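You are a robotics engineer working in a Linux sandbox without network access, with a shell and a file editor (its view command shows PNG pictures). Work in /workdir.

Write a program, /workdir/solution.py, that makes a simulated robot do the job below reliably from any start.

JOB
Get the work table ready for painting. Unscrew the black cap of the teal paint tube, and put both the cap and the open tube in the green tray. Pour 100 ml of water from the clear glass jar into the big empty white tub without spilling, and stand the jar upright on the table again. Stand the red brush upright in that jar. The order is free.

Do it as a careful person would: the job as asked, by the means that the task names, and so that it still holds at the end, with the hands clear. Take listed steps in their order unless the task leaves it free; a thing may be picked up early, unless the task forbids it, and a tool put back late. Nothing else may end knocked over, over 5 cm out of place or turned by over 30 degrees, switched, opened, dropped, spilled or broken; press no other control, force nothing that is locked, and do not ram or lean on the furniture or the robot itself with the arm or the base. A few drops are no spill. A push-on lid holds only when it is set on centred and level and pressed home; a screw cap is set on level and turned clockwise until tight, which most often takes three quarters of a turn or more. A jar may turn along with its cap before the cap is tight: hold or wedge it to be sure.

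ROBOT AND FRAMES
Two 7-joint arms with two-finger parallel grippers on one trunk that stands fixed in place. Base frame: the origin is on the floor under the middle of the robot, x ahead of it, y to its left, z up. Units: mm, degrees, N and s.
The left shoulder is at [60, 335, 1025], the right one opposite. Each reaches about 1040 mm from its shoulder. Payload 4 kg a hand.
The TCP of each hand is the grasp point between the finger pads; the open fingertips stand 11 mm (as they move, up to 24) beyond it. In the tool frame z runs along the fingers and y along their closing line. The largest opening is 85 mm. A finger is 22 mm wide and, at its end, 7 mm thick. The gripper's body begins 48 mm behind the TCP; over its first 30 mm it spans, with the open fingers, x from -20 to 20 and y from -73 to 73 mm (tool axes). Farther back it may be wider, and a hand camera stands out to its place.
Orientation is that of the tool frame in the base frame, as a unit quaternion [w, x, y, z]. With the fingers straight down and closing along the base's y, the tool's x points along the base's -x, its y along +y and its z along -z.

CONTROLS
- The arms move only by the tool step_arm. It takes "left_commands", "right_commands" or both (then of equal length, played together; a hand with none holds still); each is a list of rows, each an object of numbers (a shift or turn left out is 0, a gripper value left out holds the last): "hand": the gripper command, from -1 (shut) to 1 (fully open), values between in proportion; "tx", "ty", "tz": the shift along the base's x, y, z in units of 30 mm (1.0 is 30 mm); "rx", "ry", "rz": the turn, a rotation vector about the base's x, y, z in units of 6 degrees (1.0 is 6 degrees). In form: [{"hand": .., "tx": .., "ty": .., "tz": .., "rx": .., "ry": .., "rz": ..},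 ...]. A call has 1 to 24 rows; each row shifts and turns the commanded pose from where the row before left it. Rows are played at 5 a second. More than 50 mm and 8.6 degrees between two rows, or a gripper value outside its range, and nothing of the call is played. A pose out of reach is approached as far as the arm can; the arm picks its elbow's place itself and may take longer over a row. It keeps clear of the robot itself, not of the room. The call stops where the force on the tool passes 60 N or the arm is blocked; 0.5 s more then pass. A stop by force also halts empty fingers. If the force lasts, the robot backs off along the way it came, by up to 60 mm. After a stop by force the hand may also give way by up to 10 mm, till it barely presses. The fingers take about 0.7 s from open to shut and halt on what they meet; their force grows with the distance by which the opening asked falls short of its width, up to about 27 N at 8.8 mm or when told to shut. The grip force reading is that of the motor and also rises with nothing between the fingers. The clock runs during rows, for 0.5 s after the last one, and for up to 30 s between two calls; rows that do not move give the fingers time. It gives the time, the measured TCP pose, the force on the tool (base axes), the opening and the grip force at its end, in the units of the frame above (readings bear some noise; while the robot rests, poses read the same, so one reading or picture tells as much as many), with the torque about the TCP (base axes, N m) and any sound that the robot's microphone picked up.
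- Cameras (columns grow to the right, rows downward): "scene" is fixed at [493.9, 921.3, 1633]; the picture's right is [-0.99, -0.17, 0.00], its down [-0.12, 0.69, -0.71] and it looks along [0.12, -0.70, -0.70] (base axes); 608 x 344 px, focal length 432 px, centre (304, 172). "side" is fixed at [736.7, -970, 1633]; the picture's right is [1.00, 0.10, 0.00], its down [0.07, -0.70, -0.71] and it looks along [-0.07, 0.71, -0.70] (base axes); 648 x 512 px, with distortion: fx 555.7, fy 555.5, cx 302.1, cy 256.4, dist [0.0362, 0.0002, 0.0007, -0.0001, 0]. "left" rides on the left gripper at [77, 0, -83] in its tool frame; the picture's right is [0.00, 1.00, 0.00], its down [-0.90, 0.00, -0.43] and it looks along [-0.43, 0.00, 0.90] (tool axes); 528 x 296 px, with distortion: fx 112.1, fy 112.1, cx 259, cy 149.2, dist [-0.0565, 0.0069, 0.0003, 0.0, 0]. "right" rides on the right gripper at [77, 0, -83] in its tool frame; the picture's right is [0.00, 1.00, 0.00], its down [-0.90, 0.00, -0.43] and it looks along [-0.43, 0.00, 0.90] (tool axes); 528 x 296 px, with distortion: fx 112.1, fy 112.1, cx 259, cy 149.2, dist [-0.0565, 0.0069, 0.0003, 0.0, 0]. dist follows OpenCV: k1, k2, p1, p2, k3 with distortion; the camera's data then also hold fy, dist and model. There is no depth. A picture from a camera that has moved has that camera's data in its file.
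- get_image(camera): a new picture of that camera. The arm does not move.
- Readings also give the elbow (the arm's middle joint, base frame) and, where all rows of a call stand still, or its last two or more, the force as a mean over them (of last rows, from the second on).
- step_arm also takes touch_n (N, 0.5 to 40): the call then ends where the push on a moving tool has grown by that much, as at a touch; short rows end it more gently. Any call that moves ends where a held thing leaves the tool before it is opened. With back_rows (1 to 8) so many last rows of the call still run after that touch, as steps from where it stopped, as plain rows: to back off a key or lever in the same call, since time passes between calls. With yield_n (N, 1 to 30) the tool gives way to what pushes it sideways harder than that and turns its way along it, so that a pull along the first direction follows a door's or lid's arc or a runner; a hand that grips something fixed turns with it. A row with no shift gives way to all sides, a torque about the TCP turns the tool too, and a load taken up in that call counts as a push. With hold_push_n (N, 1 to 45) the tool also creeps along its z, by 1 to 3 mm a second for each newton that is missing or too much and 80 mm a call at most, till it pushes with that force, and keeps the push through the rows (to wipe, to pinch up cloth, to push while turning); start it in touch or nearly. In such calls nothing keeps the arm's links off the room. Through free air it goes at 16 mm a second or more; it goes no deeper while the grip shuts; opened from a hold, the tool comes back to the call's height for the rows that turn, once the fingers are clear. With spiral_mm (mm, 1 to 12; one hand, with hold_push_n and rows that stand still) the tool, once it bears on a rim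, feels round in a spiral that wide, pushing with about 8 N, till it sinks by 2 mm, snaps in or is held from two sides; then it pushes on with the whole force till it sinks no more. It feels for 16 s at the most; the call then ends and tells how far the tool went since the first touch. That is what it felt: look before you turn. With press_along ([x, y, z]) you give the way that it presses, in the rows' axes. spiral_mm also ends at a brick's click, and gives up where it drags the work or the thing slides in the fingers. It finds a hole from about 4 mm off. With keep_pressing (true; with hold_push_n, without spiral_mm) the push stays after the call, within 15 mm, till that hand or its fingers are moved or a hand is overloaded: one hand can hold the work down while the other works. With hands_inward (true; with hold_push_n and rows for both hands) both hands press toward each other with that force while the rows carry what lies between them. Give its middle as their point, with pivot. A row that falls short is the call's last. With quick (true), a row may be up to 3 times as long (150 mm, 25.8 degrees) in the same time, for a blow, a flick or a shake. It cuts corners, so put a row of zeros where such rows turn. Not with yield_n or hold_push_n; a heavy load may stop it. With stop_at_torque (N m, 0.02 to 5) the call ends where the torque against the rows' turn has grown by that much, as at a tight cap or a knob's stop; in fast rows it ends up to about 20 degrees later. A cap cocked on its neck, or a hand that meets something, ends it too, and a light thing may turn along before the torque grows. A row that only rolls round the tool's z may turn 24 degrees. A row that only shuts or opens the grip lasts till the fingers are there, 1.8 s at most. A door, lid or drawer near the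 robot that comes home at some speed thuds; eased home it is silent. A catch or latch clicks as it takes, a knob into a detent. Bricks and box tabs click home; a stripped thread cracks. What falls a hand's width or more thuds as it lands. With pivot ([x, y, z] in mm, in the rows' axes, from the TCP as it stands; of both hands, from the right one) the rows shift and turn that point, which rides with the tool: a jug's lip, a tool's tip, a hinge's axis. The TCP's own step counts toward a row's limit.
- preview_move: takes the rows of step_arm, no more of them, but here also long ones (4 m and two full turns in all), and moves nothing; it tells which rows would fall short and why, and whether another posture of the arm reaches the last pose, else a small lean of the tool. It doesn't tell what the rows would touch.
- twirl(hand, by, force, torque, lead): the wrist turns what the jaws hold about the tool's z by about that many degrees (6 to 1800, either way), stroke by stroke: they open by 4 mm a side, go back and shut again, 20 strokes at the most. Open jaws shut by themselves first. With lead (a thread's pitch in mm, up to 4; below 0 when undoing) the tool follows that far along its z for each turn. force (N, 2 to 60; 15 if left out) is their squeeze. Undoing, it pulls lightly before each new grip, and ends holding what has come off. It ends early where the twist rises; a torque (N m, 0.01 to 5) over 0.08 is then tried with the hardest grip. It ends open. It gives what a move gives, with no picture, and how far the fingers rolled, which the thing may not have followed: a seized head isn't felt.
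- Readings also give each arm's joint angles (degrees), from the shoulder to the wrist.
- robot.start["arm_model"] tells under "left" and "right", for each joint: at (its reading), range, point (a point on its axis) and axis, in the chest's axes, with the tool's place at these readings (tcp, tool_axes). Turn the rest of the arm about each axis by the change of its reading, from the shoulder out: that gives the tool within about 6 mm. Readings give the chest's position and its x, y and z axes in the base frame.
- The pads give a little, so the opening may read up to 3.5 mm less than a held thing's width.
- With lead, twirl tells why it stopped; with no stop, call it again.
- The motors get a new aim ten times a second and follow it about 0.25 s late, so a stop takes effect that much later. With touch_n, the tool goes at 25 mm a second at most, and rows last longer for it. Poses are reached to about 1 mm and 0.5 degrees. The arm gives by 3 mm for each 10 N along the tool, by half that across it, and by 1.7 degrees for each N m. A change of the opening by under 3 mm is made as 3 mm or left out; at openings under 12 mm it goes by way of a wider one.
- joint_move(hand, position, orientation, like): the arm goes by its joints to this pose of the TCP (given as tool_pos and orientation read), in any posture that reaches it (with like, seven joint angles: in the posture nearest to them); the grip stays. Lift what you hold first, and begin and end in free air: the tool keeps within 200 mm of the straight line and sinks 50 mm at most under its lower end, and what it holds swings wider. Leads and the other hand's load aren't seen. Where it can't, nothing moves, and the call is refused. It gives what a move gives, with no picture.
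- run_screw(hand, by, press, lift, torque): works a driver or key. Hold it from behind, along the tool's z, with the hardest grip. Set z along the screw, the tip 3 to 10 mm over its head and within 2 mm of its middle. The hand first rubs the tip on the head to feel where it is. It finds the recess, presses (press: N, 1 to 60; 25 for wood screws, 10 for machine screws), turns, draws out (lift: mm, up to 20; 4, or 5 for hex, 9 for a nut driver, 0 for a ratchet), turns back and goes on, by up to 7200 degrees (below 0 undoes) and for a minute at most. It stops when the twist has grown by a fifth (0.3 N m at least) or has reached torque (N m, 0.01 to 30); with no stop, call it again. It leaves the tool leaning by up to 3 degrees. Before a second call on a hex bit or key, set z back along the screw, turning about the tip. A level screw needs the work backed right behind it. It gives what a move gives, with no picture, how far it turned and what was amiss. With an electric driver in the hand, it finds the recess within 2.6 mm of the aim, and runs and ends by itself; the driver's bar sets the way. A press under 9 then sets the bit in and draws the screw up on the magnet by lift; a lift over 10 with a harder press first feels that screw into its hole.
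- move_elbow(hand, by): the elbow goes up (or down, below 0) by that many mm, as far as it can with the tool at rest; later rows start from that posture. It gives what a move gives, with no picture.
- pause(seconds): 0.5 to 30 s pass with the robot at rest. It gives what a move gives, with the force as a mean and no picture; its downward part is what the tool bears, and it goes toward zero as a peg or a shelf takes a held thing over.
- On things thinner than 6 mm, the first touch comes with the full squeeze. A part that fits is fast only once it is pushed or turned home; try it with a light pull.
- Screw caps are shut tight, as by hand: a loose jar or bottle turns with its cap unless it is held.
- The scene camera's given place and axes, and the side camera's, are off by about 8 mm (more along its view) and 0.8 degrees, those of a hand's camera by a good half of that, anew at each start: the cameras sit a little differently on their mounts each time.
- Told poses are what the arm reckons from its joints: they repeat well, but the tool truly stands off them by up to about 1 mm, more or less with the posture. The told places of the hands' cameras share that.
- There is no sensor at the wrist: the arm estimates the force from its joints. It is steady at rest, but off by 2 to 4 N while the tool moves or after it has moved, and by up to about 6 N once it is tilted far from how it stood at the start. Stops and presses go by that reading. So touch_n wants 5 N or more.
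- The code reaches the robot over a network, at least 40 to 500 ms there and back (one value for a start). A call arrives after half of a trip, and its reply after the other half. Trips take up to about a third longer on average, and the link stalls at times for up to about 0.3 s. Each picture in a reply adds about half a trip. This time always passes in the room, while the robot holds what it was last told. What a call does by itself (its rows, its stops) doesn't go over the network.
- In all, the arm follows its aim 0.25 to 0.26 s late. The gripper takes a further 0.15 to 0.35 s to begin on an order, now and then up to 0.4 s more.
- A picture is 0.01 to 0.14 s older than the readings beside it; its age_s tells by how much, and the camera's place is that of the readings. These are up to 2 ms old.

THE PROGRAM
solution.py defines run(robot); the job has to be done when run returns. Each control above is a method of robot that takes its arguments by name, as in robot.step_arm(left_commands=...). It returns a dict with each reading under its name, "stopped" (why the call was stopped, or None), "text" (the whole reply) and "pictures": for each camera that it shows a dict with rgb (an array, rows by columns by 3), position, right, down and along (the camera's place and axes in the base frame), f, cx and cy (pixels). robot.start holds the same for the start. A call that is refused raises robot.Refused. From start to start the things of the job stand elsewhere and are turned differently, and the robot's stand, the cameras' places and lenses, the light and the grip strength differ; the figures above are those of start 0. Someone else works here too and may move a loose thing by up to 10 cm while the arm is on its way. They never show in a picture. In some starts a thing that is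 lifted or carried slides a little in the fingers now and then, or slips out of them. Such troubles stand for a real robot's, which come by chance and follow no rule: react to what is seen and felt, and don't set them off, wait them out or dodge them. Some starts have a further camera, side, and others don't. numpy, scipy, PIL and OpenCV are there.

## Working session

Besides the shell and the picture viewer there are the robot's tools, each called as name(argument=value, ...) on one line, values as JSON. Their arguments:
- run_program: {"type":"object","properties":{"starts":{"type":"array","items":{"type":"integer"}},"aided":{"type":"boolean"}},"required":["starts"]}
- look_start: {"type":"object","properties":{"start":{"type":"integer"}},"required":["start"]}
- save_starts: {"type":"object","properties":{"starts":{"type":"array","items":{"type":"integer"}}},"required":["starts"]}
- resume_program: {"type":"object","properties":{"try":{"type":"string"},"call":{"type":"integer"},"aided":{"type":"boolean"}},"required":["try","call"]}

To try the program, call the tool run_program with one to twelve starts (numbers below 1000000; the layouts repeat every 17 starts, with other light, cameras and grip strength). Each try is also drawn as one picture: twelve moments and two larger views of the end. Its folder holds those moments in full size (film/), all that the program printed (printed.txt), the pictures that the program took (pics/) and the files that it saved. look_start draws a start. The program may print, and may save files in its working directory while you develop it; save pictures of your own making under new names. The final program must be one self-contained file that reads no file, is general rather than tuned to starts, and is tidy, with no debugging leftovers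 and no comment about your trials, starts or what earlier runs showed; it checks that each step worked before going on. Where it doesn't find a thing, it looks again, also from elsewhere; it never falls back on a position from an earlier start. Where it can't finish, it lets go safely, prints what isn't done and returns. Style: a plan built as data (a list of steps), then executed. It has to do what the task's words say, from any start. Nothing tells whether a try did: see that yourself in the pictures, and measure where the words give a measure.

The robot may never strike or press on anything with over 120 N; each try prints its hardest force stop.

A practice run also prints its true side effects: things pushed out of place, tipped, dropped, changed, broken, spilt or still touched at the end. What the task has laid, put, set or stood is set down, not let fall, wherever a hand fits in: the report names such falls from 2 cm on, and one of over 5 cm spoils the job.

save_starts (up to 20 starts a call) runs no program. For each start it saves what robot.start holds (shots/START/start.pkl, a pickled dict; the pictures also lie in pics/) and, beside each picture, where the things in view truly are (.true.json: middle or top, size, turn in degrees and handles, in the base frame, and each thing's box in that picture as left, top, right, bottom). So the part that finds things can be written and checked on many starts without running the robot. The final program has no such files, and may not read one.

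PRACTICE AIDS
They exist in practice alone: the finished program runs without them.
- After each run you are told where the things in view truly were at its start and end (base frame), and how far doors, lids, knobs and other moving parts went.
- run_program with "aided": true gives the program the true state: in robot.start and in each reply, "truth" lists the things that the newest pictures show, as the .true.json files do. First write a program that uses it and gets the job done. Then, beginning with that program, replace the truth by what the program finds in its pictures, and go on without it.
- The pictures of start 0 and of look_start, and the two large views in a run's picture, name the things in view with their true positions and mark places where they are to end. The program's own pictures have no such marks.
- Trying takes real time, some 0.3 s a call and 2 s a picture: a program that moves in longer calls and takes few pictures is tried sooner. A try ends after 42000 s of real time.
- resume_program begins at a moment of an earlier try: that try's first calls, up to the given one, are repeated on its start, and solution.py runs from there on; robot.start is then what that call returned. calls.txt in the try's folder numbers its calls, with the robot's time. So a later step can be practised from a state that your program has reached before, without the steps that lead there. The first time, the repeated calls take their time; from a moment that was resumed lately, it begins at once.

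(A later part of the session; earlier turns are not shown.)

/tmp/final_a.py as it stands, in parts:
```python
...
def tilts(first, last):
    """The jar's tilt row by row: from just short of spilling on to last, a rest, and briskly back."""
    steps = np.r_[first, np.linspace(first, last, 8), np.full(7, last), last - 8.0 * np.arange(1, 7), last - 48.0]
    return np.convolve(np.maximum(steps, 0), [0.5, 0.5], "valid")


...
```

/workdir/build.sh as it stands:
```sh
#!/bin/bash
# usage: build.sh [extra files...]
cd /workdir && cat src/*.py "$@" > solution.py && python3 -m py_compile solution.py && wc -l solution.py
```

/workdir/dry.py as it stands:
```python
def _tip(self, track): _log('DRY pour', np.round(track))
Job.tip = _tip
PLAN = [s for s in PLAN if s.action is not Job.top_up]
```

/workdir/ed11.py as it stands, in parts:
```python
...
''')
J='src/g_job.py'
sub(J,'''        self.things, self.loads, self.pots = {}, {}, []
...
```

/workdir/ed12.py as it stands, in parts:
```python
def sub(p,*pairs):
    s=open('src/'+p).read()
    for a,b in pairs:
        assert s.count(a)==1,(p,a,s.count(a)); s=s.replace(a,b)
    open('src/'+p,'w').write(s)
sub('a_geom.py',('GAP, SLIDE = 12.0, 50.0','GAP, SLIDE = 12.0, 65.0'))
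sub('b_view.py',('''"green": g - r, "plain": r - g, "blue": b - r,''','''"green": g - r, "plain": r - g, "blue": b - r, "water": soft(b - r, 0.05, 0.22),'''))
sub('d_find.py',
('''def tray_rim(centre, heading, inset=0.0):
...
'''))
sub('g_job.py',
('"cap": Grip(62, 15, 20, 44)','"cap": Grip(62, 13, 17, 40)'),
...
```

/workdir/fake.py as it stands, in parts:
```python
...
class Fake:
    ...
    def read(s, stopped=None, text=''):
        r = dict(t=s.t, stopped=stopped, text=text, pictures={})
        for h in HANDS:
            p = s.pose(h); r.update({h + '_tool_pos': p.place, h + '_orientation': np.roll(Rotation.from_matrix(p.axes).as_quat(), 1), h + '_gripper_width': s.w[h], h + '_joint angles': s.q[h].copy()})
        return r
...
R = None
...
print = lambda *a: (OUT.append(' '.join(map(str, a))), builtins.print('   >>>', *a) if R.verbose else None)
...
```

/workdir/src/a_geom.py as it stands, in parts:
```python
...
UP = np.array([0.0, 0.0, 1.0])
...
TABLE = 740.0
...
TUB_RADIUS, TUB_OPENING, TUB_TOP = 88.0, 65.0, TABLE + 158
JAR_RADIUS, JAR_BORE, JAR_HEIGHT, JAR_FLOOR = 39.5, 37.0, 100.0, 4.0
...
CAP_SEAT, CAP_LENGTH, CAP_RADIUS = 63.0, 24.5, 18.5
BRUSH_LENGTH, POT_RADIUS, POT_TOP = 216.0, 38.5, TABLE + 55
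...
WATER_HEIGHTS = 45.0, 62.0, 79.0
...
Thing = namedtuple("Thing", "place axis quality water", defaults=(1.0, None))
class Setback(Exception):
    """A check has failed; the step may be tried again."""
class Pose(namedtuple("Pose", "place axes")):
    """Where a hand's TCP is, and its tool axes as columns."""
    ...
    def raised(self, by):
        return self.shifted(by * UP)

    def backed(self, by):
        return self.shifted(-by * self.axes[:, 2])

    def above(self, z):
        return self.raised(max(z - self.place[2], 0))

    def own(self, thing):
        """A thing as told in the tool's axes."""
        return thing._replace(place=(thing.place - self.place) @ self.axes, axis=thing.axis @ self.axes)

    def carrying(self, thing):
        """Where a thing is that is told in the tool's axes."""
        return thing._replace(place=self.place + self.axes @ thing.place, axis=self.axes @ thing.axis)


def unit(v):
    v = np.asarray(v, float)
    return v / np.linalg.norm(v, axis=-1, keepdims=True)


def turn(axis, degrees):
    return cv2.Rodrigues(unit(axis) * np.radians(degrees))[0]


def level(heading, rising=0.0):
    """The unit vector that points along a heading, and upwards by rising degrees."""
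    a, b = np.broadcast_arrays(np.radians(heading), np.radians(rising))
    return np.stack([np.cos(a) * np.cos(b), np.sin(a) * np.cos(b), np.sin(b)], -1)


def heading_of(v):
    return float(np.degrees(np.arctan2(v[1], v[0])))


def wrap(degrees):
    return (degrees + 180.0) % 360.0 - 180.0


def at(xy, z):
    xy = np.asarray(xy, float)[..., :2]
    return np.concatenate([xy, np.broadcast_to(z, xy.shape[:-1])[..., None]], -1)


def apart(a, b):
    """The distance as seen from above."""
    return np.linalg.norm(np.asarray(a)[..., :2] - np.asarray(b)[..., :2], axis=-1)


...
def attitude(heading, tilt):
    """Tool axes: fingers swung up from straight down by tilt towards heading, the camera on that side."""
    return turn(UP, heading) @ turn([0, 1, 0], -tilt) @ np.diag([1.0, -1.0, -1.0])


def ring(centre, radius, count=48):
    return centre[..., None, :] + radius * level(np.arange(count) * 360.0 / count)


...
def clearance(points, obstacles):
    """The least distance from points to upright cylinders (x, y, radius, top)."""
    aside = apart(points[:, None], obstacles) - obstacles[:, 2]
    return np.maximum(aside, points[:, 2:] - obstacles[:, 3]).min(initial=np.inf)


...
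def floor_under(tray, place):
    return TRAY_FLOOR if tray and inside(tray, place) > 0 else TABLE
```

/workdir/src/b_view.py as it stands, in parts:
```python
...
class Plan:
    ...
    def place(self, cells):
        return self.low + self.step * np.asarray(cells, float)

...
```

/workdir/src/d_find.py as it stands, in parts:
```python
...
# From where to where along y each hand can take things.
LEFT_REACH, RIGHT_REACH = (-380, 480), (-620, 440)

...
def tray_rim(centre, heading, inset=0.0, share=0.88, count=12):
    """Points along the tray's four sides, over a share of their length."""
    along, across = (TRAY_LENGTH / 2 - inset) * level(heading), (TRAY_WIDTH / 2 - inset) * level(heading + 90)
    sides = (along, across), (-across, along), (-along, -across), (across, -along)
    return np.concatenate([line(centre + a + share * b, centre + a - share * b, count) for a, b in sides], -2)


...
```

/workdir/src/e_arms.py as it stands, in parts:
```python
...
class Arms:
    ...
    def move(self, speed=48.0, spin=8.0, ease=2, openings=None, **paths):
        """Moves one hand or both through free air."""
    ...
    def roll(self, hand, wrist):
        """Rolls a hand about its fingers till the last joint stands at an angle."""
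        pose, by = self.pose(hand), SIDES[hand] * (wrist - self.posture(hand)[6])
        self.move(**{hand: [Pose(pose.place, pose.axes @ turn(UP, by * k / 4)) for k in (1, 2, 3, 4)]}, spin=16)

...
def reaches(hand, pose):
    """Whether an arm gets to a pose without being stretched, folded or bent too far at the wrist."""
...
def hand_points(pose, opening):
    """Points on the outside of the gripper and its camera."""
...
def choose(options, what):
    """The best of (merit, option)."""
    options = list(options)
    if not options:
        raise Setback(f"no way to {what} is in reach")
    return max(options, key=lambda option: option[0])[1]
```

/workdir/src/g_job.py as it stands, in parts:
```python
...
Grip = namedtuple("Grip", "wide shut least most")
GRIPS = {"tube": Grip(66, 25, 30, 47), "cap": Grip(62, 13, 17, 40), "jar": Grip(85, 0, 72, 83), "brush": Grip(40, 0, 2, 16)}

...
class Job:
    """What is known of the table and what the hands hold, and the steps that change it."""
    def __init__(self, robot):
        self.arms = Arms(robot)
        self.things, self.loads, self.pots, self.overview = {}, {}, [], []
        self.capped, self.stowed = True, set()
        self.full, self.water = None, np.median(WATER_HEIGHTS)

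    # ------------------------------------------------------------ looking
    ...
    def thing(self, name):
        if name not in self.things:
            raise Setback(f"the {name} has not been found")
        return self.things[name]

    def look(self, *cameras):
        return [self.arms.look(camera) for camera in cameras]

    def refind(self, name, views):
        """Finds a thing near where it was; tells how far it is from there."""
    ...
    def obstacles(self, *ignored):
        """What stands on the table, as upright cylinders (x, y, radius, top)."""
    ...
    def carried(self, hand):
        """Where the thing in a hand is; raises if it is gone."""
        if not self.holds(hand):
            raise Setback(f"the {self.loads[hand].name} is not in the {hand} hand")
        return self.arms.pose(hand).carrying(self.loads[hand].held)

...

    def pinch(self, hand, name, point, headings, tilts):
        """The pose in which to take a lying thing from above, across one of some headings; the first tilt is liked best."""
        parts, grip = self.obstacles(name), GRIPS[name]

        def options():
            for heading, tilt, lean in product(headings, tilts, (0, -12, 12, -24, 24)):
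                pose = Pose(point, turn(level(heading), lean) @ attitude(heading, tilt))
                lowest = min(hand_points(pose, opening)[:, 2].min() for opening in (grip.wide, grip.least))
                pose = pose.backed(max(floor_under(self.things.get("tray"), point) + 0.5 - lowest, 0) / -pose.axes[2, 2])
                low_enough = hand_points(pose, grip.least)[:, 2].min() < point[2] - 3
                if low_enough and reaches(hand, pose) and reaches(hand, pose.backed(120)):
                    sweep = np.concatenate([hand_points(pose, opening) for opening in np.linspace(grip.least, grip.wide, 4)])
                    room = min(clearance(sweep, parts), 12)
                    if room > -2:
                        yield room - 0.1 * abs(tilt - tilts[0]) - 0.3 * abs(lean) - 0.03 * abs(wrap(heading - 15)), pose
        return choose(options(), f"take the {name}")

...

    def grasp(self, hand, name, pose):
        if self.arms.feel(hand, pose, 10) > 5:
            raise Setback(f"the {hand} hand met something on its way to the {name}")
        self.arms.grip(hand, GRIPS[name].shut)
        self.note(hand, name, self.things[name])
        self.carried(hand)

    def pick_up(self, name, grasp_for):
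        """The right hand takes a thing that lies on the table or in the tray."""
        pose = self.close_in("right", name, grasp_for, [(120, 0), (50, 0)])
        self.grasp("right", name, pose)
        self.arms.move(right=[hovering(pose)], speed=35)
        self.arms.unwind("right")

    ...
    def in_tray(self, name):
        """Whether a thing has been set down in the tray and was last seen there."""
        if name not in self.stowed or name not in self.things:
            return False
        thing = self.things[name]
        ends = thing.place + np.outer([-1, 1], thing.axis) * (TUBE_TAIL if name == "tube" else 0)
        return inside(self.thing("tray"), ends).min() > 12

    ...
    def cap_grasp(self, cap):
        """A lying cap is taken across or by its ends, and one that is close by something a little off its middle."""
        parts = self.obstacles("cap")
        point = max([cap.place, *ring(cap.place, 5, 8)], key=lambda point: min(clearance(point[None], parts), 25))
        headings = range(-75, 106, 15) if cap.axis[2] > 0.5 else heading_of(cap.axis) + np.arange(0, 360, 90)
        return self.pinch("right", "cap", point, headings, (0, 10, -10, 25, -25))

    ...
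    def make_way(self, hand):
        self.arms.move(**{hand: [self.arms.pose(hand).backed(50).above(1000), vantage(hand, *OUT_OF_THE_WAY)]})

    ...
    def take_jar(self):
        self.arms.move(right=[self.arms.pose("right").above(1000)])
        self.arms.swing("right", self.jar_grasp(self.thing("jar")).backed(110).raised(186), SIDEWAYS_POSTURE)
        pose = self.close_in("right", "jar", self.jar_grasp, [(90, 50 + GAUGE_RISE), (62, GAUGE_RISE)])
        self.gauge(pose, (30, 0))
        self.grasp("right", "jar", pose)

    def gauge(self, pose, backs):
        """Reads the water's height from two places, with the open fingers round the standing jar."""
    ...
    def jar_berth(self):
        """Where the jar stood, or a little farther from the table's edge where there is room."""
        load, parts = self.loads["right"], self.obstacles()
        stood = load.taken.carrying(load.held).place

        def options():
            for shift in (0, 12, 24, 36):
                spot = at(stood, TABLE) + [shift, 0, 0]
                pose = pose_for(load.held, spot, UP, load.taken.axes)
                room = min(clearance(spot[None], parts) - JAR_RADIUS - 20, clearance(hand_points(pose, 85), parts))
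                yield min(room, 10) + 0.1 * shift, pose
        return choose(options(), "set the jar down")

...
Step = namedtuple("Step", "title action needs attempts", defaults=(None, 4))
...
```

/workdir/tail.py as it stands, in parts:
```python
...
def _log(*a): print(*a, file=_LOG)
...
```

```bash
cd /workdir; f(){ grep -E "find_cap|>>>|feel<grasp|grip<grasp|cap\[" runs/018_start$1/log.txt | sed -E 's/ q\[.*\] STOP/ STOP/; s/ q\[[^]]*\]//; s/(jar|tub|brush|tube)\[[^]]*\]\/[^ ]*//g; s/ +/ /g; s/Setback in .[a-z0-9 ]*.://; s/[0-9.]+s$//; s/img (left|right) [a-z_<]*//' | cut -c1-150 | sed -n "$2"; }; echo 138; f 138 4,42p; echo 145; f 145 4,26p
```

```text
138
23  cap[560 -43 944]/61
>>> EXP natural drop
>>>  the cap is not in the left hand.
>>> The cap is out of the left hand.
42  cap[ 553 -251 759]/90
 find_cap None 
 find_cap [ 553.3 -252.2 758.5] h78.2 r0.0 q0.62 
 find_cap [ 552.6 -251.6 758.5] h77.0 r0.0 q0.63 
 find_cap [ 552.9 -251.8 758.5] h78.7 r0.0 q0.64 
62 t139.8 rows10 feel<grasp<_grasp r[ 556 -253 791] w62.7 g0 F[-2 1 3] STOP stopped in row 8 (right hand): the force on the tool changed by as much as
>>>  the right hand met something on its way to the cap.
 find_cap [ 552.6 -251.6 758.5] h77.7 r0.0 q0.70 
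 find_cap [ 552.7 -251.7 758.5] h77.5 r0.0 q0.70 
 find_cap [ 552.4 -251.6 758.5] h73.6 r0.0 q0.71 
 find_cap [ 552.2 -251.2 758.5] h75.0 r0.0 q0.69 
84 t186.1 rows10 feel<grasp<_grasp r[ 558 -247 795] w61.6 g1 F[-1 -1 2] STOP stopped in row 7 (right hand): the force on the tool changed by as much a
>>>  the right hand met something on its way to the cap.
 find_cap [ 552.4 -251.6 758.5] h75.0 r0.0 q0.71 
 find_cap [ 552.2 -251.9 758.5] h75.0 r0.0 q0.71 
 find_cap [ 552.3 -251.5 758.5] h73.6 r0.0 q0.72 
 find_cap [ 551.8 -251.5 758.5] h75.0 r0.0 q0.70 
106 t232.4 rows11 feel<grasp<_grasp r[ 558 -248 795] w61.9 g0 F[-1 -3 3] STOP stopped in row 8 (right hand): the force on the tool changed by as much 
>>>  the right hand met something on its way to the cap.
 find_cap [ 552.6 -251.7 758.5] h76.1 r0.0 q0.69 
 find_cap [ 552.6 -251.5 758.5] h77.5 r0.0 q0.69 
 find_cap [ 552.6 -251.4 758.5] h73.9 r0.0 q0.71 
 find_cap [ 552.2 -251.5 758.5] h76.4 r0.0 q0.68 
128 t281.4 rows24 feel<grasp<_grasp r[ 558 -249 791] w61.9 g0 F[ 0 -1 0] 
129 t286.8 rows24 feel<grasp<_grasp r[ 553 -248 768] w61.9 g0 F[-1 -2 0] 
130 t288.4 rows1 grip<grasp<_grasp r[ 553 -249 769] w10.6 g1 F[-1 -4 3] 
>>>  the cap is not in the right hand.
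>>> The cap is out of the right hand.
>>> EXP skipped
142  tray[ 705 -354 757]/0 cap[ 559 -210 759]/90
 find_cap [ 552.6 -251.4 758.5] h78.4 r0.0 q0.61 
 find_cap [ 552.5 -251.5 758.5] h77.5 r0.0 q0.61 
145 t315.0 rows11 feel<grasp<_grasp r[ 553 -246 765] w62.3 g0 F[-1 -1 1] 
146 t316.7 rows1 grip<grasp<_grasp r[ 553 -246 768] w13.3 g0 F[-2 -2 3] 
>>>  the cap is not in the right hand.
145
23  cap[560 -41 941]/65
>>> EXP natural drop
>>>  the cap is not in the left hand.
>>> The cap is out of the left hand.
42  cap[595 170 752]/0
 find_cap None 
 find_cap [594.4 170.1 752.2] h0.0 r90.0 q0.58 
 find_cap [595.1 170.5 752.2] h0.0 r90.0 q0.60 
 find_cap [595.1 170.9 752.2] h0.0 r90.0 q0.60 
62 t144.0 rows11 feel<grasp<_grasp r[596 152 776] w62.0 g0 F[ 0 0 -1] 
63 t147.3 rows1 grip<grasp<_grasp r[597 151 784] w12.8 g0 F[ 0 -1 1] STOP stopped in row 1 (right hand): the held thing left the tool; the commanded p
>>>  the cap is not in the right hand.
>>> The cap is out of the right hand.
73  cap[613 187 752]/0
 find_cap [611.5 187.1 752.2] h0.0 r90.0 q0.57 
 find_cap [611.6 187.4 752.2] h0.0 r90.0 q0.58 
 find_cap [612.3 187.8 752.2] h0.0 r90.0 q0.60 
 find_cap [612.3 188.2 752.2] h0.0 r90.0 q0.60 
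86 t196.1 rows11 feel<grasp<_grasp r[614 175 776] w62.0 g0 F[ 0 0 -1] 
87 t201.8 rows1 grip<grasp<_grasp r[616 175 783] w14.0 g2 F[-1 -2 6] 
>>>  the cap is not in the right hand.
>>> The cap is out of the right hand.
97  cap[616 200 752]/0
```

```bash
cd /workdir && f(){ grep -E "$3" runs/018_start$1/log.txt | sed -E 's/(jar|tub|brush|tube)\[[^]]*\]\/[^ ]*//g; s/ +/ /g; s/Setback in .[a-z0-9 ]*.://; s/[0-9.]+s$//; s/img (left|right) [a-z_<]*//; s/stopped in row.*//' | cut -c1-170 | sed -n "$2"; }; echo 139; f 139 12,44p "find_cap|find_tray|>>>|<grasp|cap\["; echo 141; f 141 1,200p "find_cap|>>>|<grasp|cap\[|<close_in<pick|REFUSED" | tail -19; echo 146;  f 146 4,16p "find_cap|>>>|<grasp|cap\["
```

```text
139
 find_cap None 
 find_cap [ 648.4 -199. 758.5] h109.5 r0.0 q0.54 
 find_tray [ 603.2 -431.1 740. ] h-9.6 r0.0 q0.80 
 find_cap [ 647.7 -198.6 758.5] h108.7 r0.0 q0.58 
 find_cap [ 647.7 -198.7 758.5] h108.4 r0.0 q0.58 
62 t155.5 rows10 feel<grasp<_grasp r[ 648 -200 767] w62.4 g0 F[0 2 5] q[ 20 59 26 69 -36 63 -58] 
63 t157.1 rows1 grip<grasp<_grasp r[ 648 -200 767] w36.4 g37 F[0 2 5] q[ 20 59 26 69 -36 63 -58] 
66  cap[ 693 -486 907]/80
 find_tray [ 603.6 -427.7 740. ] h-9.2 r0.0 q0.87 
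72  cap[ 700 -483 763]/90
 find_cap [ 693.4 -478.2 759.2] h0.0 r90.0 q0.49 
 find_cap None 
>>>  the cap is not to be seen where it was.
 find_tray [ 602.9 -424.8 740. ] h-10.6 r0.0 q1.25 
 find_tray [ 603.2 -424.8 740. ] h169.5 r0.0 q1.25 
 find_cap [ 707.8 -489.6 759.2] h0.0 r90.0 q0.73 
 find_cap [ 707.6 -489.2 759.2] h0.0 r90.0 q0.73 
 find_cap [ 705.7 -487.9 759.2] h0.0 r90.0 q0.61 
 find_cap [ 703.3 -481.2 765.5] h98.1 r0.0 q0.65 
98 t232.9 rows12 feel<grasp<_grasp r[ 704 -482 773] w62.1 g0 F[0 0 2] q[ -8 63 14 52 -14 66 28] 
99 t235.1 rows1 grip<grasp<_grasp r[ 704 -482 773] w42.0 g37 F[0 1 3] q[ -8 63 14 52 -14 66 28] 
>>>  the cap is not in the right hand.
>>> The cap is out of the right hand.
109  cap[ 699 -484 763]/90
 find_tray [ 602.7 -425.1 740. ] h-10.5 r0.0 q1.24 
 find_tray [ 602.8 -425.1 740. ] h-10.4 r0.0 q1.24 
 find_cap [ 706. -490. 759.2] h0.0 r90.0 q0.73 
 find_cap [ 706. -489.6 759.2] h0.0 r90.0 q0.73 
 find_cap [ 705.3 -490.9 759.2] h0.0 r90.0 q0.60 
 find_cap [ 705.3 -490. 759.2] h0.0 r90.0 q0.60 
122 t290.9 rows10 feel<grasp<_grasp r[ 705 -485 772] w62.4 g0 F[2 2 4] q[ -7 64 19 51 -18 67 7] 
123 t292.6 rows1 grip<grasp<_grasp r[ 706 -485 772] w36.7 g37 F[0 2 4] q[ -7 64 18 50 -18 68 7] 
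126  cap[ 685 -475 903]/88
141
>>>  the cap is not to be seen where it was.
 find_cap [ 523.3 -199.9 752.2] h0.0 r90.0 q0.69 
 find_cap [ 523.3 -199.9 752.2] h0.0 r90.0 q0.69 
142 t327.5 rows5 move<close_in<pick_up r[ 523 -200 886] w62.3 g0 F[-1 2 3] q[22 33 10 94 -6 54 5] 
 find_cap [ 523.3 -199.6 752.2] h0.0 r90.0 q0.65 
144 t330.3 rows3 move<close_in<pick_up r[ 523 -200 815] w62.3 g0 F[1 1 2] q[21 39 9 98 -8 44 6] 
 find_cap [ 523.3 -199.6 752.2] h0.0 r90.0 q0.65 
146 t334.6 rows10 feel<grasp<_grasp r[ 524 -199 766] w62.3 g0 F[-1 2 3] q[20 44 7 99 -9 37 7] 
147 t336.2 rows1 grip<grasp<_grasp r[ 524 -200 766] w36.4 g30 F[-1 2 3] q[20 44 7 99 -9 37 7] 
150  cap[ 611 -428 898]/180
151  cap[ 611 -427 899]/180
156  cap[ 611 -426 756]/180
 find_cap [ 605.7 -423.5 759.2] h0.0 r90.0 q0.78 
>>> EXP jar held higher by 30
>>> The jar has slid down in the fingers.
189 t413.7 rows4 feel<grasp<_grasp r[588 73 782] w85.0 g0 F[2 1 0] q[ 19 65 -4 110 38 -64 0] 
190 t415.8 rows1 grip<grasp<_grasp r[587 73 782] w78.8 g29 F[3 1 1] q[ 20 65 -4 110 38 -64 0] 
>>> The jar has given 0 ml.
>>> Not done: near2.
146
23  cap[560 -43 943]/61
26  cap[560 -43 944]/61
>>> EXP natural drop
>>>  the cap is not in the left hand.
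>>> The cap is out of the left hand.
 find_cap None 
 find_cap [ 905.2 -613.6 758.5] h4.5 r0.0 q0.52 
 find_cap [ 918. -614.6 758.5] h-20.8 r0.0 q0.46 
>>> The cap has moved.
>>>  no way to take the cap is in reach.
 find_cap [ 928. -619.2 752.2] h0.0 r90.0 q0.52 
 find_cap [ 897.8 -613.2 758.5] h-2.7 r0.0 q0.52 
>>>  no way to take the cap is in reach.
```

```bash
cd /workdir && cat > ed13.py <<'E'
exec(open('ed12.py').read().split("sub('a_geom")[0])
sub('a_geom.py',('''    def own(self, thing):
''','''    def turned_from(self, other):
        return float(np.linalg.norm(np.degrees(cv2.Rodrigues(self.axes @ other.axes.T)[0])))

    def own(self, thing):
'''))
sub('d_find.py',('(-620, 440)','(-560, 440)'))
s=open('src/g_job.py').read()
a=s.index('    def pinch('); b=s.index('    def grasp(')
s=s[:a]+'''    def pinch(self, hand, name, point, headings, tilts, shifts=(0,)):
        """The pose in which to take a lying thing from above, across one of some headings; the first tilt is liked best."""
        parts, grip, now = self.obstacles(name), GRIPS[name], self.arms.pose(hand)
        floor = floor_under(self.things.get("tray"), point)

        def options():
            for heading, tilt, lean, shift in product(headings, tilts, (0, -12, 12), shifts):
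                pose = Pose(point + shift * level(heading), turn(level(heading), lean) @ attitude(heading, tilt))
                lowest = min(hand_points(pose, opening)[:, 2].min() for opening in (grip.wide, grip.least))
                pose = pose.backed(max(floor + 0.5 - lowest, 0) / -pose.axes[2, 2])
                low_enough = hand_points(pose, grip.least)[:, 2].min() < point[2] - 3
                if low_enough and reaches(hand, pose) and reaches(hand, pose.backed(120)):
                    sweep = np.concatenate([hand_points(pose, opening) for opening in np.linspace(grip.least, grip.wide, 4)])
                    room = clearance(sweep, parts)
                    awkward = 0.1 * abs(tilt - tilts[0]) + 0.3 * abs(lean) + 0.3 * abs(shift) + 0.03 * abs(wrap(heading - 15))
                    if room > -2:
                        yield min(room, 12) - awkward - 0.03 * pose.turned_from(now), pose
        return choose(options(), f"take the {name}")

    def close_in(self, hand, name, grasp_for, stages, watchers=()):
        """Nears a thing by stages (back, up), finding it anew at each; returns the pose to grasp it in.

        Where the thing has moved or the hand has to turn, it begins again from above.
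        The cap's shine misleads in a single picture, so the earlier ones of it count too."""
        earlier, pose = self.overview if name == "cap" else [], grasp_for(self.thing(name))
        for _ in range(4):
            for number, (back, up) in enumerate(stages):
                stage = pose.backed(back).raised(up)
                way = [] if number else [self.arms.pose(hand).above(960), stage.above(960)]
                self.arms.move(**{hand: [*way, stage]}, openings={hand: GRIPS[name].wide})
                moved = self.refind(name, earlier + self.look(hand, *watchers)) > 12
                pose = grasp_for(self.things[name])
                if moved or pose.turned_from(stage) > 22:
                    print(f"The {name} {'has moved' if moved else 'needs another grasp'}.")
                    break
            else:
                return pose
        raise Setback(f"the {name} does not stay in one place")

'''+s[b:]
open('src/g_job.py','w').write(s)
sub('g_job.py',('Grip(62, 13, 17, 40)','Grip(56, 13, 17, 45)'),
('''        """A lying cap is taken across or by its ends, and one that is close by something a little off its middle."""
        parts = self.obstacles("cap")
        point = max([cap.place, *ring(cap.place, 5, 8)], key=lambda point: min(clearance(point[None], parts), 25))
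''','''        """A lying cap is taken across or by its ends, and where room is short a little off its middle."""
'''),
('''"cap", point, headings, (0, 10, -10, 25, -25))''','''"cap", cap.place, headings, (0, 20, -20, 40, -40), (0, -6, 6))'''),
('''        self.full, self.water = None, np.median(WATER_HEIGHTS)
''','''        self.full, self.water, self.jar_home = None, np.median(WATER_HEIGHTS), None
'''),
('''        """Where the jar stood, or a little farther from the table's edge where there is room."""
        load, parts = self.loads["right"], self.obstacles()
        stood = load.taken.carrying(load.held).place
''','''        """Where the jar first stood, or a little farther from the table's edge where there is room."""
        load, parts = self.loads["right"], self.obstacles()
'''),
('spot = at(stood, TABLE) + [shift, 0, 0]','spot = self.jar_home + [shift, 0, 0]'),
('''        self.gauge(pose, (30, 0))
''','''        self.gauge(pose, (30, 0))
        if self.jar_home is None:
            self.jar_home = self.things["jar"].place
'''))
E
python3 ed13.py && python3 fake.py 2>&1 | sed 's/The brush leans in the jar by 5 degrees.|//' | cut -c1-200 | grep -v "l-hand/tray:[4-7]@open_fingers<put_in_tray$"; cat > e46.py <<'E'
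# cap recovery coverage: random rest places near the drop point
from fake import *
import fake, time, collections
r=np.random.default_rng(0); tally=collections.Counter(); ts=[]
for k in range(150):
    fake.R=R=Fake(int(r.integers(17))); j=Job(R); j.things={n:t for n,t in R.o.items() if n!='tube'}; j.pots=R.pots
    j.arms.readings.update(right_tool_pos=[470,-190,1010],right_orientation=np.roll(Rotation.from_matrix(attitude(10,15)).as_quat(),1))
    parts=j.obstacles(); lying=r.random()<0.5; way=level(r.uniform(0,360)); p=np.array([560.,-40,TABLE]); hit=False
    for s in range(int(r.uniform(60,400))):
        if clearance((p+way)[None],parts)<17.5: hit=True; break
        p=p+way
    if p[0]<R.C[0]-380: continue
    if not hit: continue
    n=unit(at(p-at(parts[np.argmin(apart(parts,p)-parts[:,2])],0),0)); p=p+n*r.choice([0,0,5,15])
    cap=Thing(p+CAP_RADIUS*UP,level(heading_of(n)+90+r.normal()*20)) if lying else Thing(p+CAP_LENGTH/2*UP,UP)
    j.things['cap']=cap; what={7:'tray',POT_RADIUS:'pot',TUB_RADIUS:'tub',JAR_RADIUS:'jar'}.get(parts[np.argmin(apart(parts,p)-parts[:,2])][2],'other')
    t=time.time()
    try:
        pose=j.cap_grasp(cap); room=min(clearance(hand_points(pose,w),parts) for w in (37,56)); tally[what,'good' if room>3 else 'tight']+=1
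    except Setback: tally[what,'none']+=1
    ts.append(time.time()-t)
print(sorted(tally.items()),max(ts))
E
python3 e46.py
```

```text
L3 t178 wet50 The job is done.  l-hand/tray:6@open_fingers<put_in_tray l/jump:6@lower_brush<stand_brush
L4 t174 wet48 The job is done.  
L9 t177 wet50 The job is done.  l-hand/tray:4@open_fingers<put_in_tray l/jump:-0@lower_brush<stand_brush
L10 t175 wet49 The job is done.  l/jump:2@lower_brush<stand_brush
L11 t176 wet49 The job is done.  l-hand/tray:7@open_fingers<put_in_tray l/jump:7@lower_brush<stand_brush
L12 t176 wet49 The job is done.  l/jump:5@lower_brush<stand_brush
L13 t179 wet50 The job is done.  
L15 t178 wet49 The job is done.  l-hand/tray:4@open_fingers<put_in_tray l/jump:2@lower_brush<stand_brush
```

```bash
cd /workdir && sed -i 's/^print(sorted/builtins.print(sorted/' e46.py && python3 e46.py; grep -n "jump" fake.py | cut -c1-220
```

```text
[(('jar', 'good'), 15), (('jar', 'tight'), 1), (('pot', 'good'), 23), (('pot', 'none'), 2), (('pot', 'tight'), 6), (('tray', 'good'), 11), (('tray', 'none'), 2), (('tub', 'good'), 1), (('tub', 'none'), 1)] 1.8477158546447754
107:                s.note((h[0], 'jump'), 45 - np.abs(q - s.q[h]).max()); s.q[h] = q
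```

```bash
cd /workdir && cat > exp5.py <<'E'
_LIMIT = 640
def _rng(job):
    if not hasattr(job, 'rng'): job.rng = np.random.default_rng(int(abs(sum(job.arms.robot.start["left_tool_pos"])) * 10))
    return job.rng
def _open(job, hand):
    job.arms.grip(hand, 60); job.arms.grip(hand, GRIPS["cap"].shut); job.carried(hand)
def _natural(job):
    if not hasattr(job, 'd1'):
        job.d1 = True; _log("EXP natural drop"); _open(job, "left")
def _near(job, key):
    if hasattr(job, key): return
    r = _rng(job)
    if not job.in_tray("cap"): raise SystemExit("cap not recovered")
    job.make_way("left"); job.pick_up("cap", job.cap_grasp); setattr(job, key, True)
    tray = job.things["tray"]; spots = tray_rim(at(tray.place, TABLE), heading_of(tray.axis), -r.uniform(21, 28))
    spots = [s for s in spots if s[1] > tray.place[1] + 110 and 520 < s[0] < 760 and clearance(s[None], job.obstacles("tray")) > 30]
    s = spots[r.integers(len(spots))]
    wall = min((heading_of(tray.axis) + k for k in (0, 90, 180, 270)), key=lambda h: abs(wrap(h)))
    axes = attitude(wall, r.choice([0, 45])); held = job.loads["right"].held
    pose = Pose(s + 62 * UP - axes @ held.place, axes)
    if key == 'd3': pose = Pose(np.array([570., -60., 930.]), attitude(30, 40))
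    job.arms.move(right=[job.arms.pose("right").above(900), pose.above(900), pose]); _log("EXP drop", key, s.round()); _open(job, "right")
def _near1(job): _near(job, 'd2')
def _near2(job): _near(job, 'd3')
_carry0 = carry_out
_pr = print
def print(*a, **k):
    if 'cap is not in the' in a[0] and "put the cap" not in a[0] or 'is out of' in a[0]: _log('>>>', *a)
    else: _pr(*a, **k)
def _ok(job): _pr("in tray", job.in_tray("cap"), round(job.arms.readings['t']))
OK = Step("ok", _ok, None, 1)
PLAN = [PLAN[0], PLAN[1], Step("drop", _natural, Job.unscrew_cap, 2), PLAN[2], PLAN[3], OK, Step("near1", _near1, None, 3), PLAN[3], OK, Step("near2", _near2, None, 3), PLAN[3], OK]
E
./build.sh tail.py dry.py exp5.py
```

```text
1722 solution.py
```

run_program(starts=[148,149,150,151,152,153,154,155,156,157], aided=true)

```text
start 148: the program crashed; ended at 3 s after 1 calls; force stops 0; side effects: none; picture: runs/019_start148/film.png
truly, at the start (base frame, mm): paint tube middle [537.0, -127.0, 754.0], turned 90.0 degrees; letter tray middle [651.0, -392.0, 757.0], turned 19.0 degrees; rinsing jar middle [482.0, 45.0, 790.0], turned 32.0 degrees; mixing tub middle [481.0, 307.0, 819.0], turned 115.0 degrees; work table top [750.0, 0.0, 740.0], turned 0.0 degrees; flat brush middle [821.0, 70.0, 855.0], turned 110.0 degrees; gesso pot lid middle [660.0, 108.0, 789.0], turned -90.0 degrees; varnish pot lid middle [695.0, 210.0, 789.0], turned -90.0 degrees; gesso pot middle [660.0, 108.0, 766.0], turned -90.0 degrees; varnish pot middle [695.0, 210.0, 766.0], turned -90.0 degrees
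truly, at the end (base frame, mm): paint tube middle [537.0, -127.0, 754.0], turned 90.0 degrees; letter tray middle [651.0, -392.0, 757.0], turned 19.0 degrees; rinsing jar middle [482.0, 45.0, 790.0], turned 32.0 degrees; mixing tub middle [481.0, 307.0, 819.0], turned 115.0 degrees; work table top [750.0, 0.0, 740.0], turned 0.0 degrees; flat brush middle [821.0, 70.0, 855.0], turned 110.0 degrees; gesso pot lid middle [660.0, 108.0, 789.0], turned -90.0 degrees; varnish pot lid middle [695.0, 210.0, 789.0], turned -90.0 degrees; small spray bottle trigger middle [830.0, 274.0, 920.0], turned to -0.0 degrees (shut 0.0, open 20.0); gesso pot middle [660.0, 108.0, 766.0], turned -90.0 degrees; varnish pot middle [695.0, 210.0, 766.0], turned -90.0 degrees; green paint pot lid middle [700.0, 12.0, 789.0], turned -90.0 degrees; sponge middle [685.0, 320.0, 756.0]; plant mister middle [830.0, 305.0, 852.0], turned 90.0 degrees; green paint pot middle [700.0, 12.0, 766.0], turned -90.0 degrees; brush pot middle [795.0, 60.0, 792.0], turned 0.0 degrees
truly, parts that move: small spray bottle trigger turns from 0 (shut) to 20 (open) degrees: -0 at the start, -0 to -0 on the way, -0 at the end
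, line 1685, in run
    try: _run0(robot)
         ~~~~~^^^^^^^
  File "solution.py", line 1624, in run
    if any(step.needs is other.action for other in undone) or not carry_out(job, step):
                                                                  ~~~~~~~~~^^^^^^^^^^^
  File "solution.py", line 1613, in carry_out
    step.action(job)
    ~~~~~~~~~~~^^^^^
  File "solution.py", line 1039, in survey
    self.arms.swing(hand, vantage(hand, *FIRST_LOOKS[0]).raised(50), FIRST_POSTURE)
    ~~~~~~~~~~~~~~~^^^^^^^^^^^^^^^^^^^^^^^^^^^^^^^^^^^^^^^^^^^^^^^^^^^^^^^^^^^^^^^^
  File "solution.py", line 853, in swing
    self.call("joint_move", hand=hand, position=goal.place.tolist(), orientation=orientation.tolist(), like=posture)
    ~~~~~~~~~^^^^^^^^^^^^^^^^^^^^^^^^^^^^^^^^^^^^^^^^^^^^^^^^^^^^^^^^^^^^^^^^^^^^^^^^^^^^^^^^^^^^^^^^^^^^^^^^^^^^^^^
  File "solution.py", line 1665, in _call
    _log(self.n, 't%.1f' % rd['t'], control if control != 'step_arm' else 'rows%d' % len(a[hs[0] + '_commands']), _who(),
    ~~~~^^^^^^^^^^^^^^^^^^^^^^^^^^^^^^^^^^^^^^^^^^^^^^^^^^^^^^^^^^^^^^^^^^^^^^^^^^^^^^^^^^^^^^^^^^^^^^^^^^^^^^^^^^^^^^^^^
         ' '.join('%s%s w%.1f g%.0f F%s q%s' % (h[0], np.round(rd[h+'_tool_pos']).astype(int), rd[h+'_gripper_width'], rd[h+'_grasp_force'], np.round(rd[h+'_ft_force']).astype(int), np.round(rd[h+'_joint angles']).astype(int)) for h in hs),
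         ^^^^^^^^^^^^^^^^^^^^^^^^^^^^^^^^^^^^^^^^^^^^^^^^^^^^^^^^^^^^^^^^^^^^^^^^^^^^^^^^^^^^^^^^^^^^^^^^^^^^^^^^^^^^^^^^^^^^^^^^^^^^^^^^^^^^^^^^^^^^^^^^^^^^^^^^^^^^^^^^^^^^^^^^^^^^^^^^^^^^^^^^^^^^^^^^^^^^^^^^^^^^^^^^^^^^^^^^^^^^^^^^^^^^^^^
         'STOP ' + r['stopped'] if r.get('stopped') else '', [l[:150] for l in r['text'].split('\n') if 'joints allow' not in l and (':' not in l or l.split(':')[0].split('_')[0] not in ('t','left','right','chest position','chest axes','stopped','truth'))] or '')
         ^^^^^^^^^^^^^^^^^^^^^^^^^^^^^^^^^^^^^^^^^^^^^^^^^^^^^^^^^^^^^^^^^^^^^^^^^^^^^^^^^^^^^^^^^^^^^^^^^^^^^^^^^^^^^^^^^^^^^^^^^^^^^^^^^^^^^^^^^^^^^^^^^^^^^^^^^^^^^^^^^^^^^^^^^^^^^^^^^^^^^^^^^^^^^^^^^^^^^^^^^^^^^^^^^^^^^^^^^^^^^^^^^^^^^^^^^^^^^^^^^^^^^^^^^^^^^^
  File "solution.py", line 1638, in _log
    def _log(*a): print(*a, file=_LOG)
                  ~~~~~^^^^^^^^^^^^^^^
  File "solution.py", line 1718, in print
    if 'cap is not in the' in a[0] and "put the cap" not in a[0] or 'is out of' in a[0]: _log('>>>', *a)
       ^^^^^^^^^^^^^^^^^^^^^^^^^^^
TypeError: argument of type 'int' is not iterable

start 149: the program crashed; ended at 2 s after 1 calls; force stops 0; side effects: none; picture: runs/019_start149/film.png
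truly, at the start (base frame, mm): paint tube middle [587.0, -127.0, 754.0], turned 90.0 degrees; letter tray middle [565.0, -391.0, 757.0], turned 13.0 degrees; rinsing jar middle [443.0, -92.0, 790.0], turned 115.0 degrees; mixing tub middle [505.0, 253.0, 819.0], turned 87.0 degrees; work table top [800.0, 0.0, 740.0], turned 0.0 degrees; flat brush middle [871.0, 70.0, 855.0], turned 110.0 degrees; gesso pot lid middle [710.0, 108.0, 789.0], turned -90.0 degrees; gesso pot middle [710.0, 108.0, 766.0], turned -90.0 degrees; tube cap middle [640.0, -73.0, 760.0], turned 90.0 degrees; varnish pot lid middle [745.0, 210.0, 789.0], turned -90.0 degrees
truly, at the end (base frame, mm): paint tube middle [587.0, -127.0, 754.0], turned 90.0 degrees; letter tray middle [565.0, -391.0, 757.0], turned 13.0 degrees; rinsing jar middle [443.0, -92.0, 790.0], turned 115.0 degrees; mixing tub middle [505.0, 253.0, 819.0], turned 87.0 degrees; work table top [800.0, 0.0, 740.0], turned 0.0 degrees; flat brush middle [871.0, 70.0, 855.0], turned 110.0 degrees; gesso pot lid middle [710.0, 108.0, 789.0], turned -90.0 degrees; varnish pot lid middle [745.0, 210.0, 789.0], turned -90.0 degrees; gesso pot middle [710.0, 108.0, 766.0], turned -90.0 degrees; small spray bottle trigger middle [880.0, 274.0, 920.0], turned to -0.0 degrees (shut 0.0, open 20.0); varnish pot middle [745.0, 210.0, 766.0], turned -90.0 degrees; green paint pot lid middle [750.0, 12.0, 789.0], turned -90.0 degrees; sponge middle [735.0, 320.0, 756.0]; green paint pot middle [750.0, 12.0, 766.0], turned -90.0 degrees; plant mister middle [880.0, 305.0, 852.0], turned 90.0 degrees; tube cap middle [640.0, -73.0, 760.0], turned 90.0 degrees
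truly, parts that move: small spray bottle trigger turns from 0 (shut) to 20 (open) degrees: -0 at the start, -0 to -0 on the way, -0 at the end
, line 1685, in run
    try: _run0(robot)
         ~~~~~^^^^^^^
  File "solution.py", line 1624, in run
    if any(step.needs is other.action for other in undone) or not carry_out(job, step):
                                                                  ~~~~~~~~~^^^^^^^^^^^
  File "solution.py", line 1613, in carry_out
    step.action(job)
    ~~~~~~~~~~~^^^^^
  File "solution.py", line 1039, in survey
    self.arms.swing(hand, vantage(hand, *FIRST_LOOKS[0]).raised(50), FIRST_POSTURE)
    ~~~~~~~~~~~~~~~^^^^^^^^^^^^^^^^^^^^^^^^^^^^^^^^^^^^^^^^^^^^^^^^^^^^^^^^^^^^^^^^
  File "solution.py", line 853, in swing
    self.call("joint_move", hand=hand, position=goal.place.tolist(), orientation=orientation.tolist(), like=posture)
    ~~~~~~~~~^^^^^^^^^^^^^^^^^^^^^^^^^^^^^^^^^^^^^^^^^^^^^^^^^^^^^^^^^^^^^^^^^^^^^^^^^^^^^^^^^^^^^^^^^^^^^^^^^^^^^^^
  File "solution.py", line 1665, in _call
    _log(self.n, 't%.1f' % rd['t'], control if control != 'step_arm' else 'rows%d' % len(a[hs[0] + '_commands']), _who(),
    ~~~~^^^^^^^^^^^^^^^^^^^^^^^^^^^^^^^^^^^^^^^^^^^^^^^^^^^^^^^^^^^^^^^^^^^^^^^^^^^^^^^^^^^^^^^^^^^^^^^^^^^^^^^^^^^^^^^^^
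         ' '.join('%s%s w%.1f g%.0f F%s q%s' % (h[0], np.round(rd[h+'_tool_pos']).astype(int), rd[h+'_gripper_width'], rd[h+'_grasp_force'], np.round(rd[h+'_ft_force']).astype(int), np.round(rd[h+'_joint angles']).astype(int)) for h in hs),
         ^^^^^^^^^^^^^^^^^^^^^^^^^^^^^^^^^^^^^^^^^^^^^^^^^^^^^^^^^^^^^^^^^^^^^^^^^^^^^^^^^^^^^^^^^^^^^^^^^^^^^^^^^^^^^^^^^^^^^^^^^^^^^^^^^^^^^^^^^^^^^^^^^^^^^^^^^^^^^^^^^^^^^^^^^^^^^^^^^^^^^^^^^^^^^^^^^^^^^^^^^^^^^^^^^^^^^^^^^^^^^^^^^^^^^^^
         'STOP ' + r['stopped'] if r.get('stopped') else '', [l[:150] for l in r['text'].split('\n') if 'joints allow' not in l and (':' not in l or l.split(':')[0].split('_')[0] not in ('t','left','right','chest position','chest axes','stopped','truth'))] or '')
         ^^^^^^^^^^^^^^^^^^^^^^^^^^^^^^^^^^^^^^^^^^^^^^^^^^^^^^^^^^^^^^^^^^^^^^^^^^^^^^^^^^^^^^^^^^^^^^^^^^^^^^^^^^^^^^^^^^^^^^^^^^^^^^^^^^^^^^^^^^^^^^^^^^^^^^^^^^^^^^^^^^^^^^^^^^^^^^^^^^^^^^^^^^^^^^^^^^^^^^^^^^^^^^^^^^^^^^^^^^^^^^^^^^^^^^^^^^^^^^^^^^^^^^^^^^^^^^
  File "solution.py", line 1638, in _log
    def _log(*a): print(*a, file=_LOG)
                  ~~~~~^^^^^^^^^^^^^^^
  File "solution.py", line 1718, in print
    if 'cap is not in the' in a[0] and "put the cap" not in a[0] or 'is out of' in a[0]: _log('>>>', *a)
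       ^^^^^^^^^^^^^^^^^^^^^^^^^^^
TypeError: argument of type 'int' is not iterable

start 150: the program crashed; ended at 4 s after 1 calls; force stops 0; side effects: none; picture: runs/019_start150/film.png
truly, at the start (base frame, mm): paint tube middle [587.0, -77.0, 754.0], turned 90.0 degrees; letter tray middle [734.0, -356.0, 757.0], turned -90.0 degrees; rinsing jar middle [447.0, 158.0, 790.0], turned 37.0 degrees; mixing tub middle [502.0, 377.0, 819.0], turned 155.0 degrees; work table top [800.0, 50.0, 740.0], turned 0.0 degrees; flat brush middle [871.0, 120.0, 855.0], turned 110.0 degrees; tube cap middle [640.0, -23.0, 760.0], turned 90.0 degrees; gesso pot lid middle [710.0, 158.0, 789.0], turned -90.0 degrees
truly, at the end (base frame, mm): paint tube middle [587.0, -77.0, 754.0], turned 90.0 degrees; letter tray middle [734.0, -356.0, 757.0], turned -90.0 degrees; rinsing jar middle [447.0, 158.0, 790.0], turned 37.0 degrees; mixing tub middle [502.0, 377.0, 819.0], turned 155.0 degrees; work table top [800.0, 50.0, 740.0], turned 0.0 degrees; flat brush middle [871.0, 120.0, 855.0], turned 110.0 degrees; gesso pot lid middle [710.0, 158.0, 789.0], turned -90.0 degrees; varnish pot lid middle [745.0, 260.0, 789.0], turned -90.0 degrees; gesso pot middle [710.0, 158.0, 766.0], turned -90.0 degrees; green paint pot lid middle [750.0, 62.0, 789.0], turned -90.0 degrees; varnish pot middle [745.0, 260.0, 766.0], turned -90.0 degrees; small spray bottle trigger middle [880.0, 324.0, 920.0], turned to -0.0 degrees (shut 0.0, open 20.0); green paint pot middle [750.0, 62.0, 766.0], turned -90.0 degrees; yellow paint pot lid middle [715.0, -30.0, 789.0], turned -90.0 degrees; tube cap middle [640.0, -23.0, 760.0], turned 90.0 degrees; sponge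 middle [735.0, 370.0, 756.0]
truly, parts that move: small spray bottle trigger turns from 0 (shut) to 20 (open) degrees: -0 at the start, -0 to -0 on the way, -0 at the end
, line 1685, in run
    try: _run0(robot)
         ~~~~~^^^^^^^
  File "solution.py", line 1624, in run
    if any(step.needs is other.action for other in undone) or not carry_out(job, step):
                                                                  ~~~~~~~~~^^^^^^^^^^^
  File "solution.py", line 1613, in carry_out
    step.action(job)
    ~~~~~~~~~~~^^^^^
  File "solution.py", line 1039, in survey
    self.arms.swing(hand, vantage(hand, *FIRST_LOOKS[0]).raised(50), FIRST_POSTURE)
    ~~~~~~~~~~~~~~~^^^^^^^^^^^^^^^^^^^^^^^^^^^^^^^^^^^^^^^^^^^^^^^^^^^^^^^^^^^^^^^^
  File "solution.py", line 853, in swing
    self.call("joint_move", hand=hand, position=goal.place.tolist(), orientation=orientation.tolist(), like=posture)
    ~~~~~~~~~^^^^^^^^^^^^^^^^^^^^^^^^^^^^^^^^^^^^^^^^^^^^^^^^^^^^^^^^^^^^^^^^^^^^^^^^^^^^^^^^^^^^^^^^^^^^^^^^^^^^^^^
  File "solution.py", line 1665, in _call
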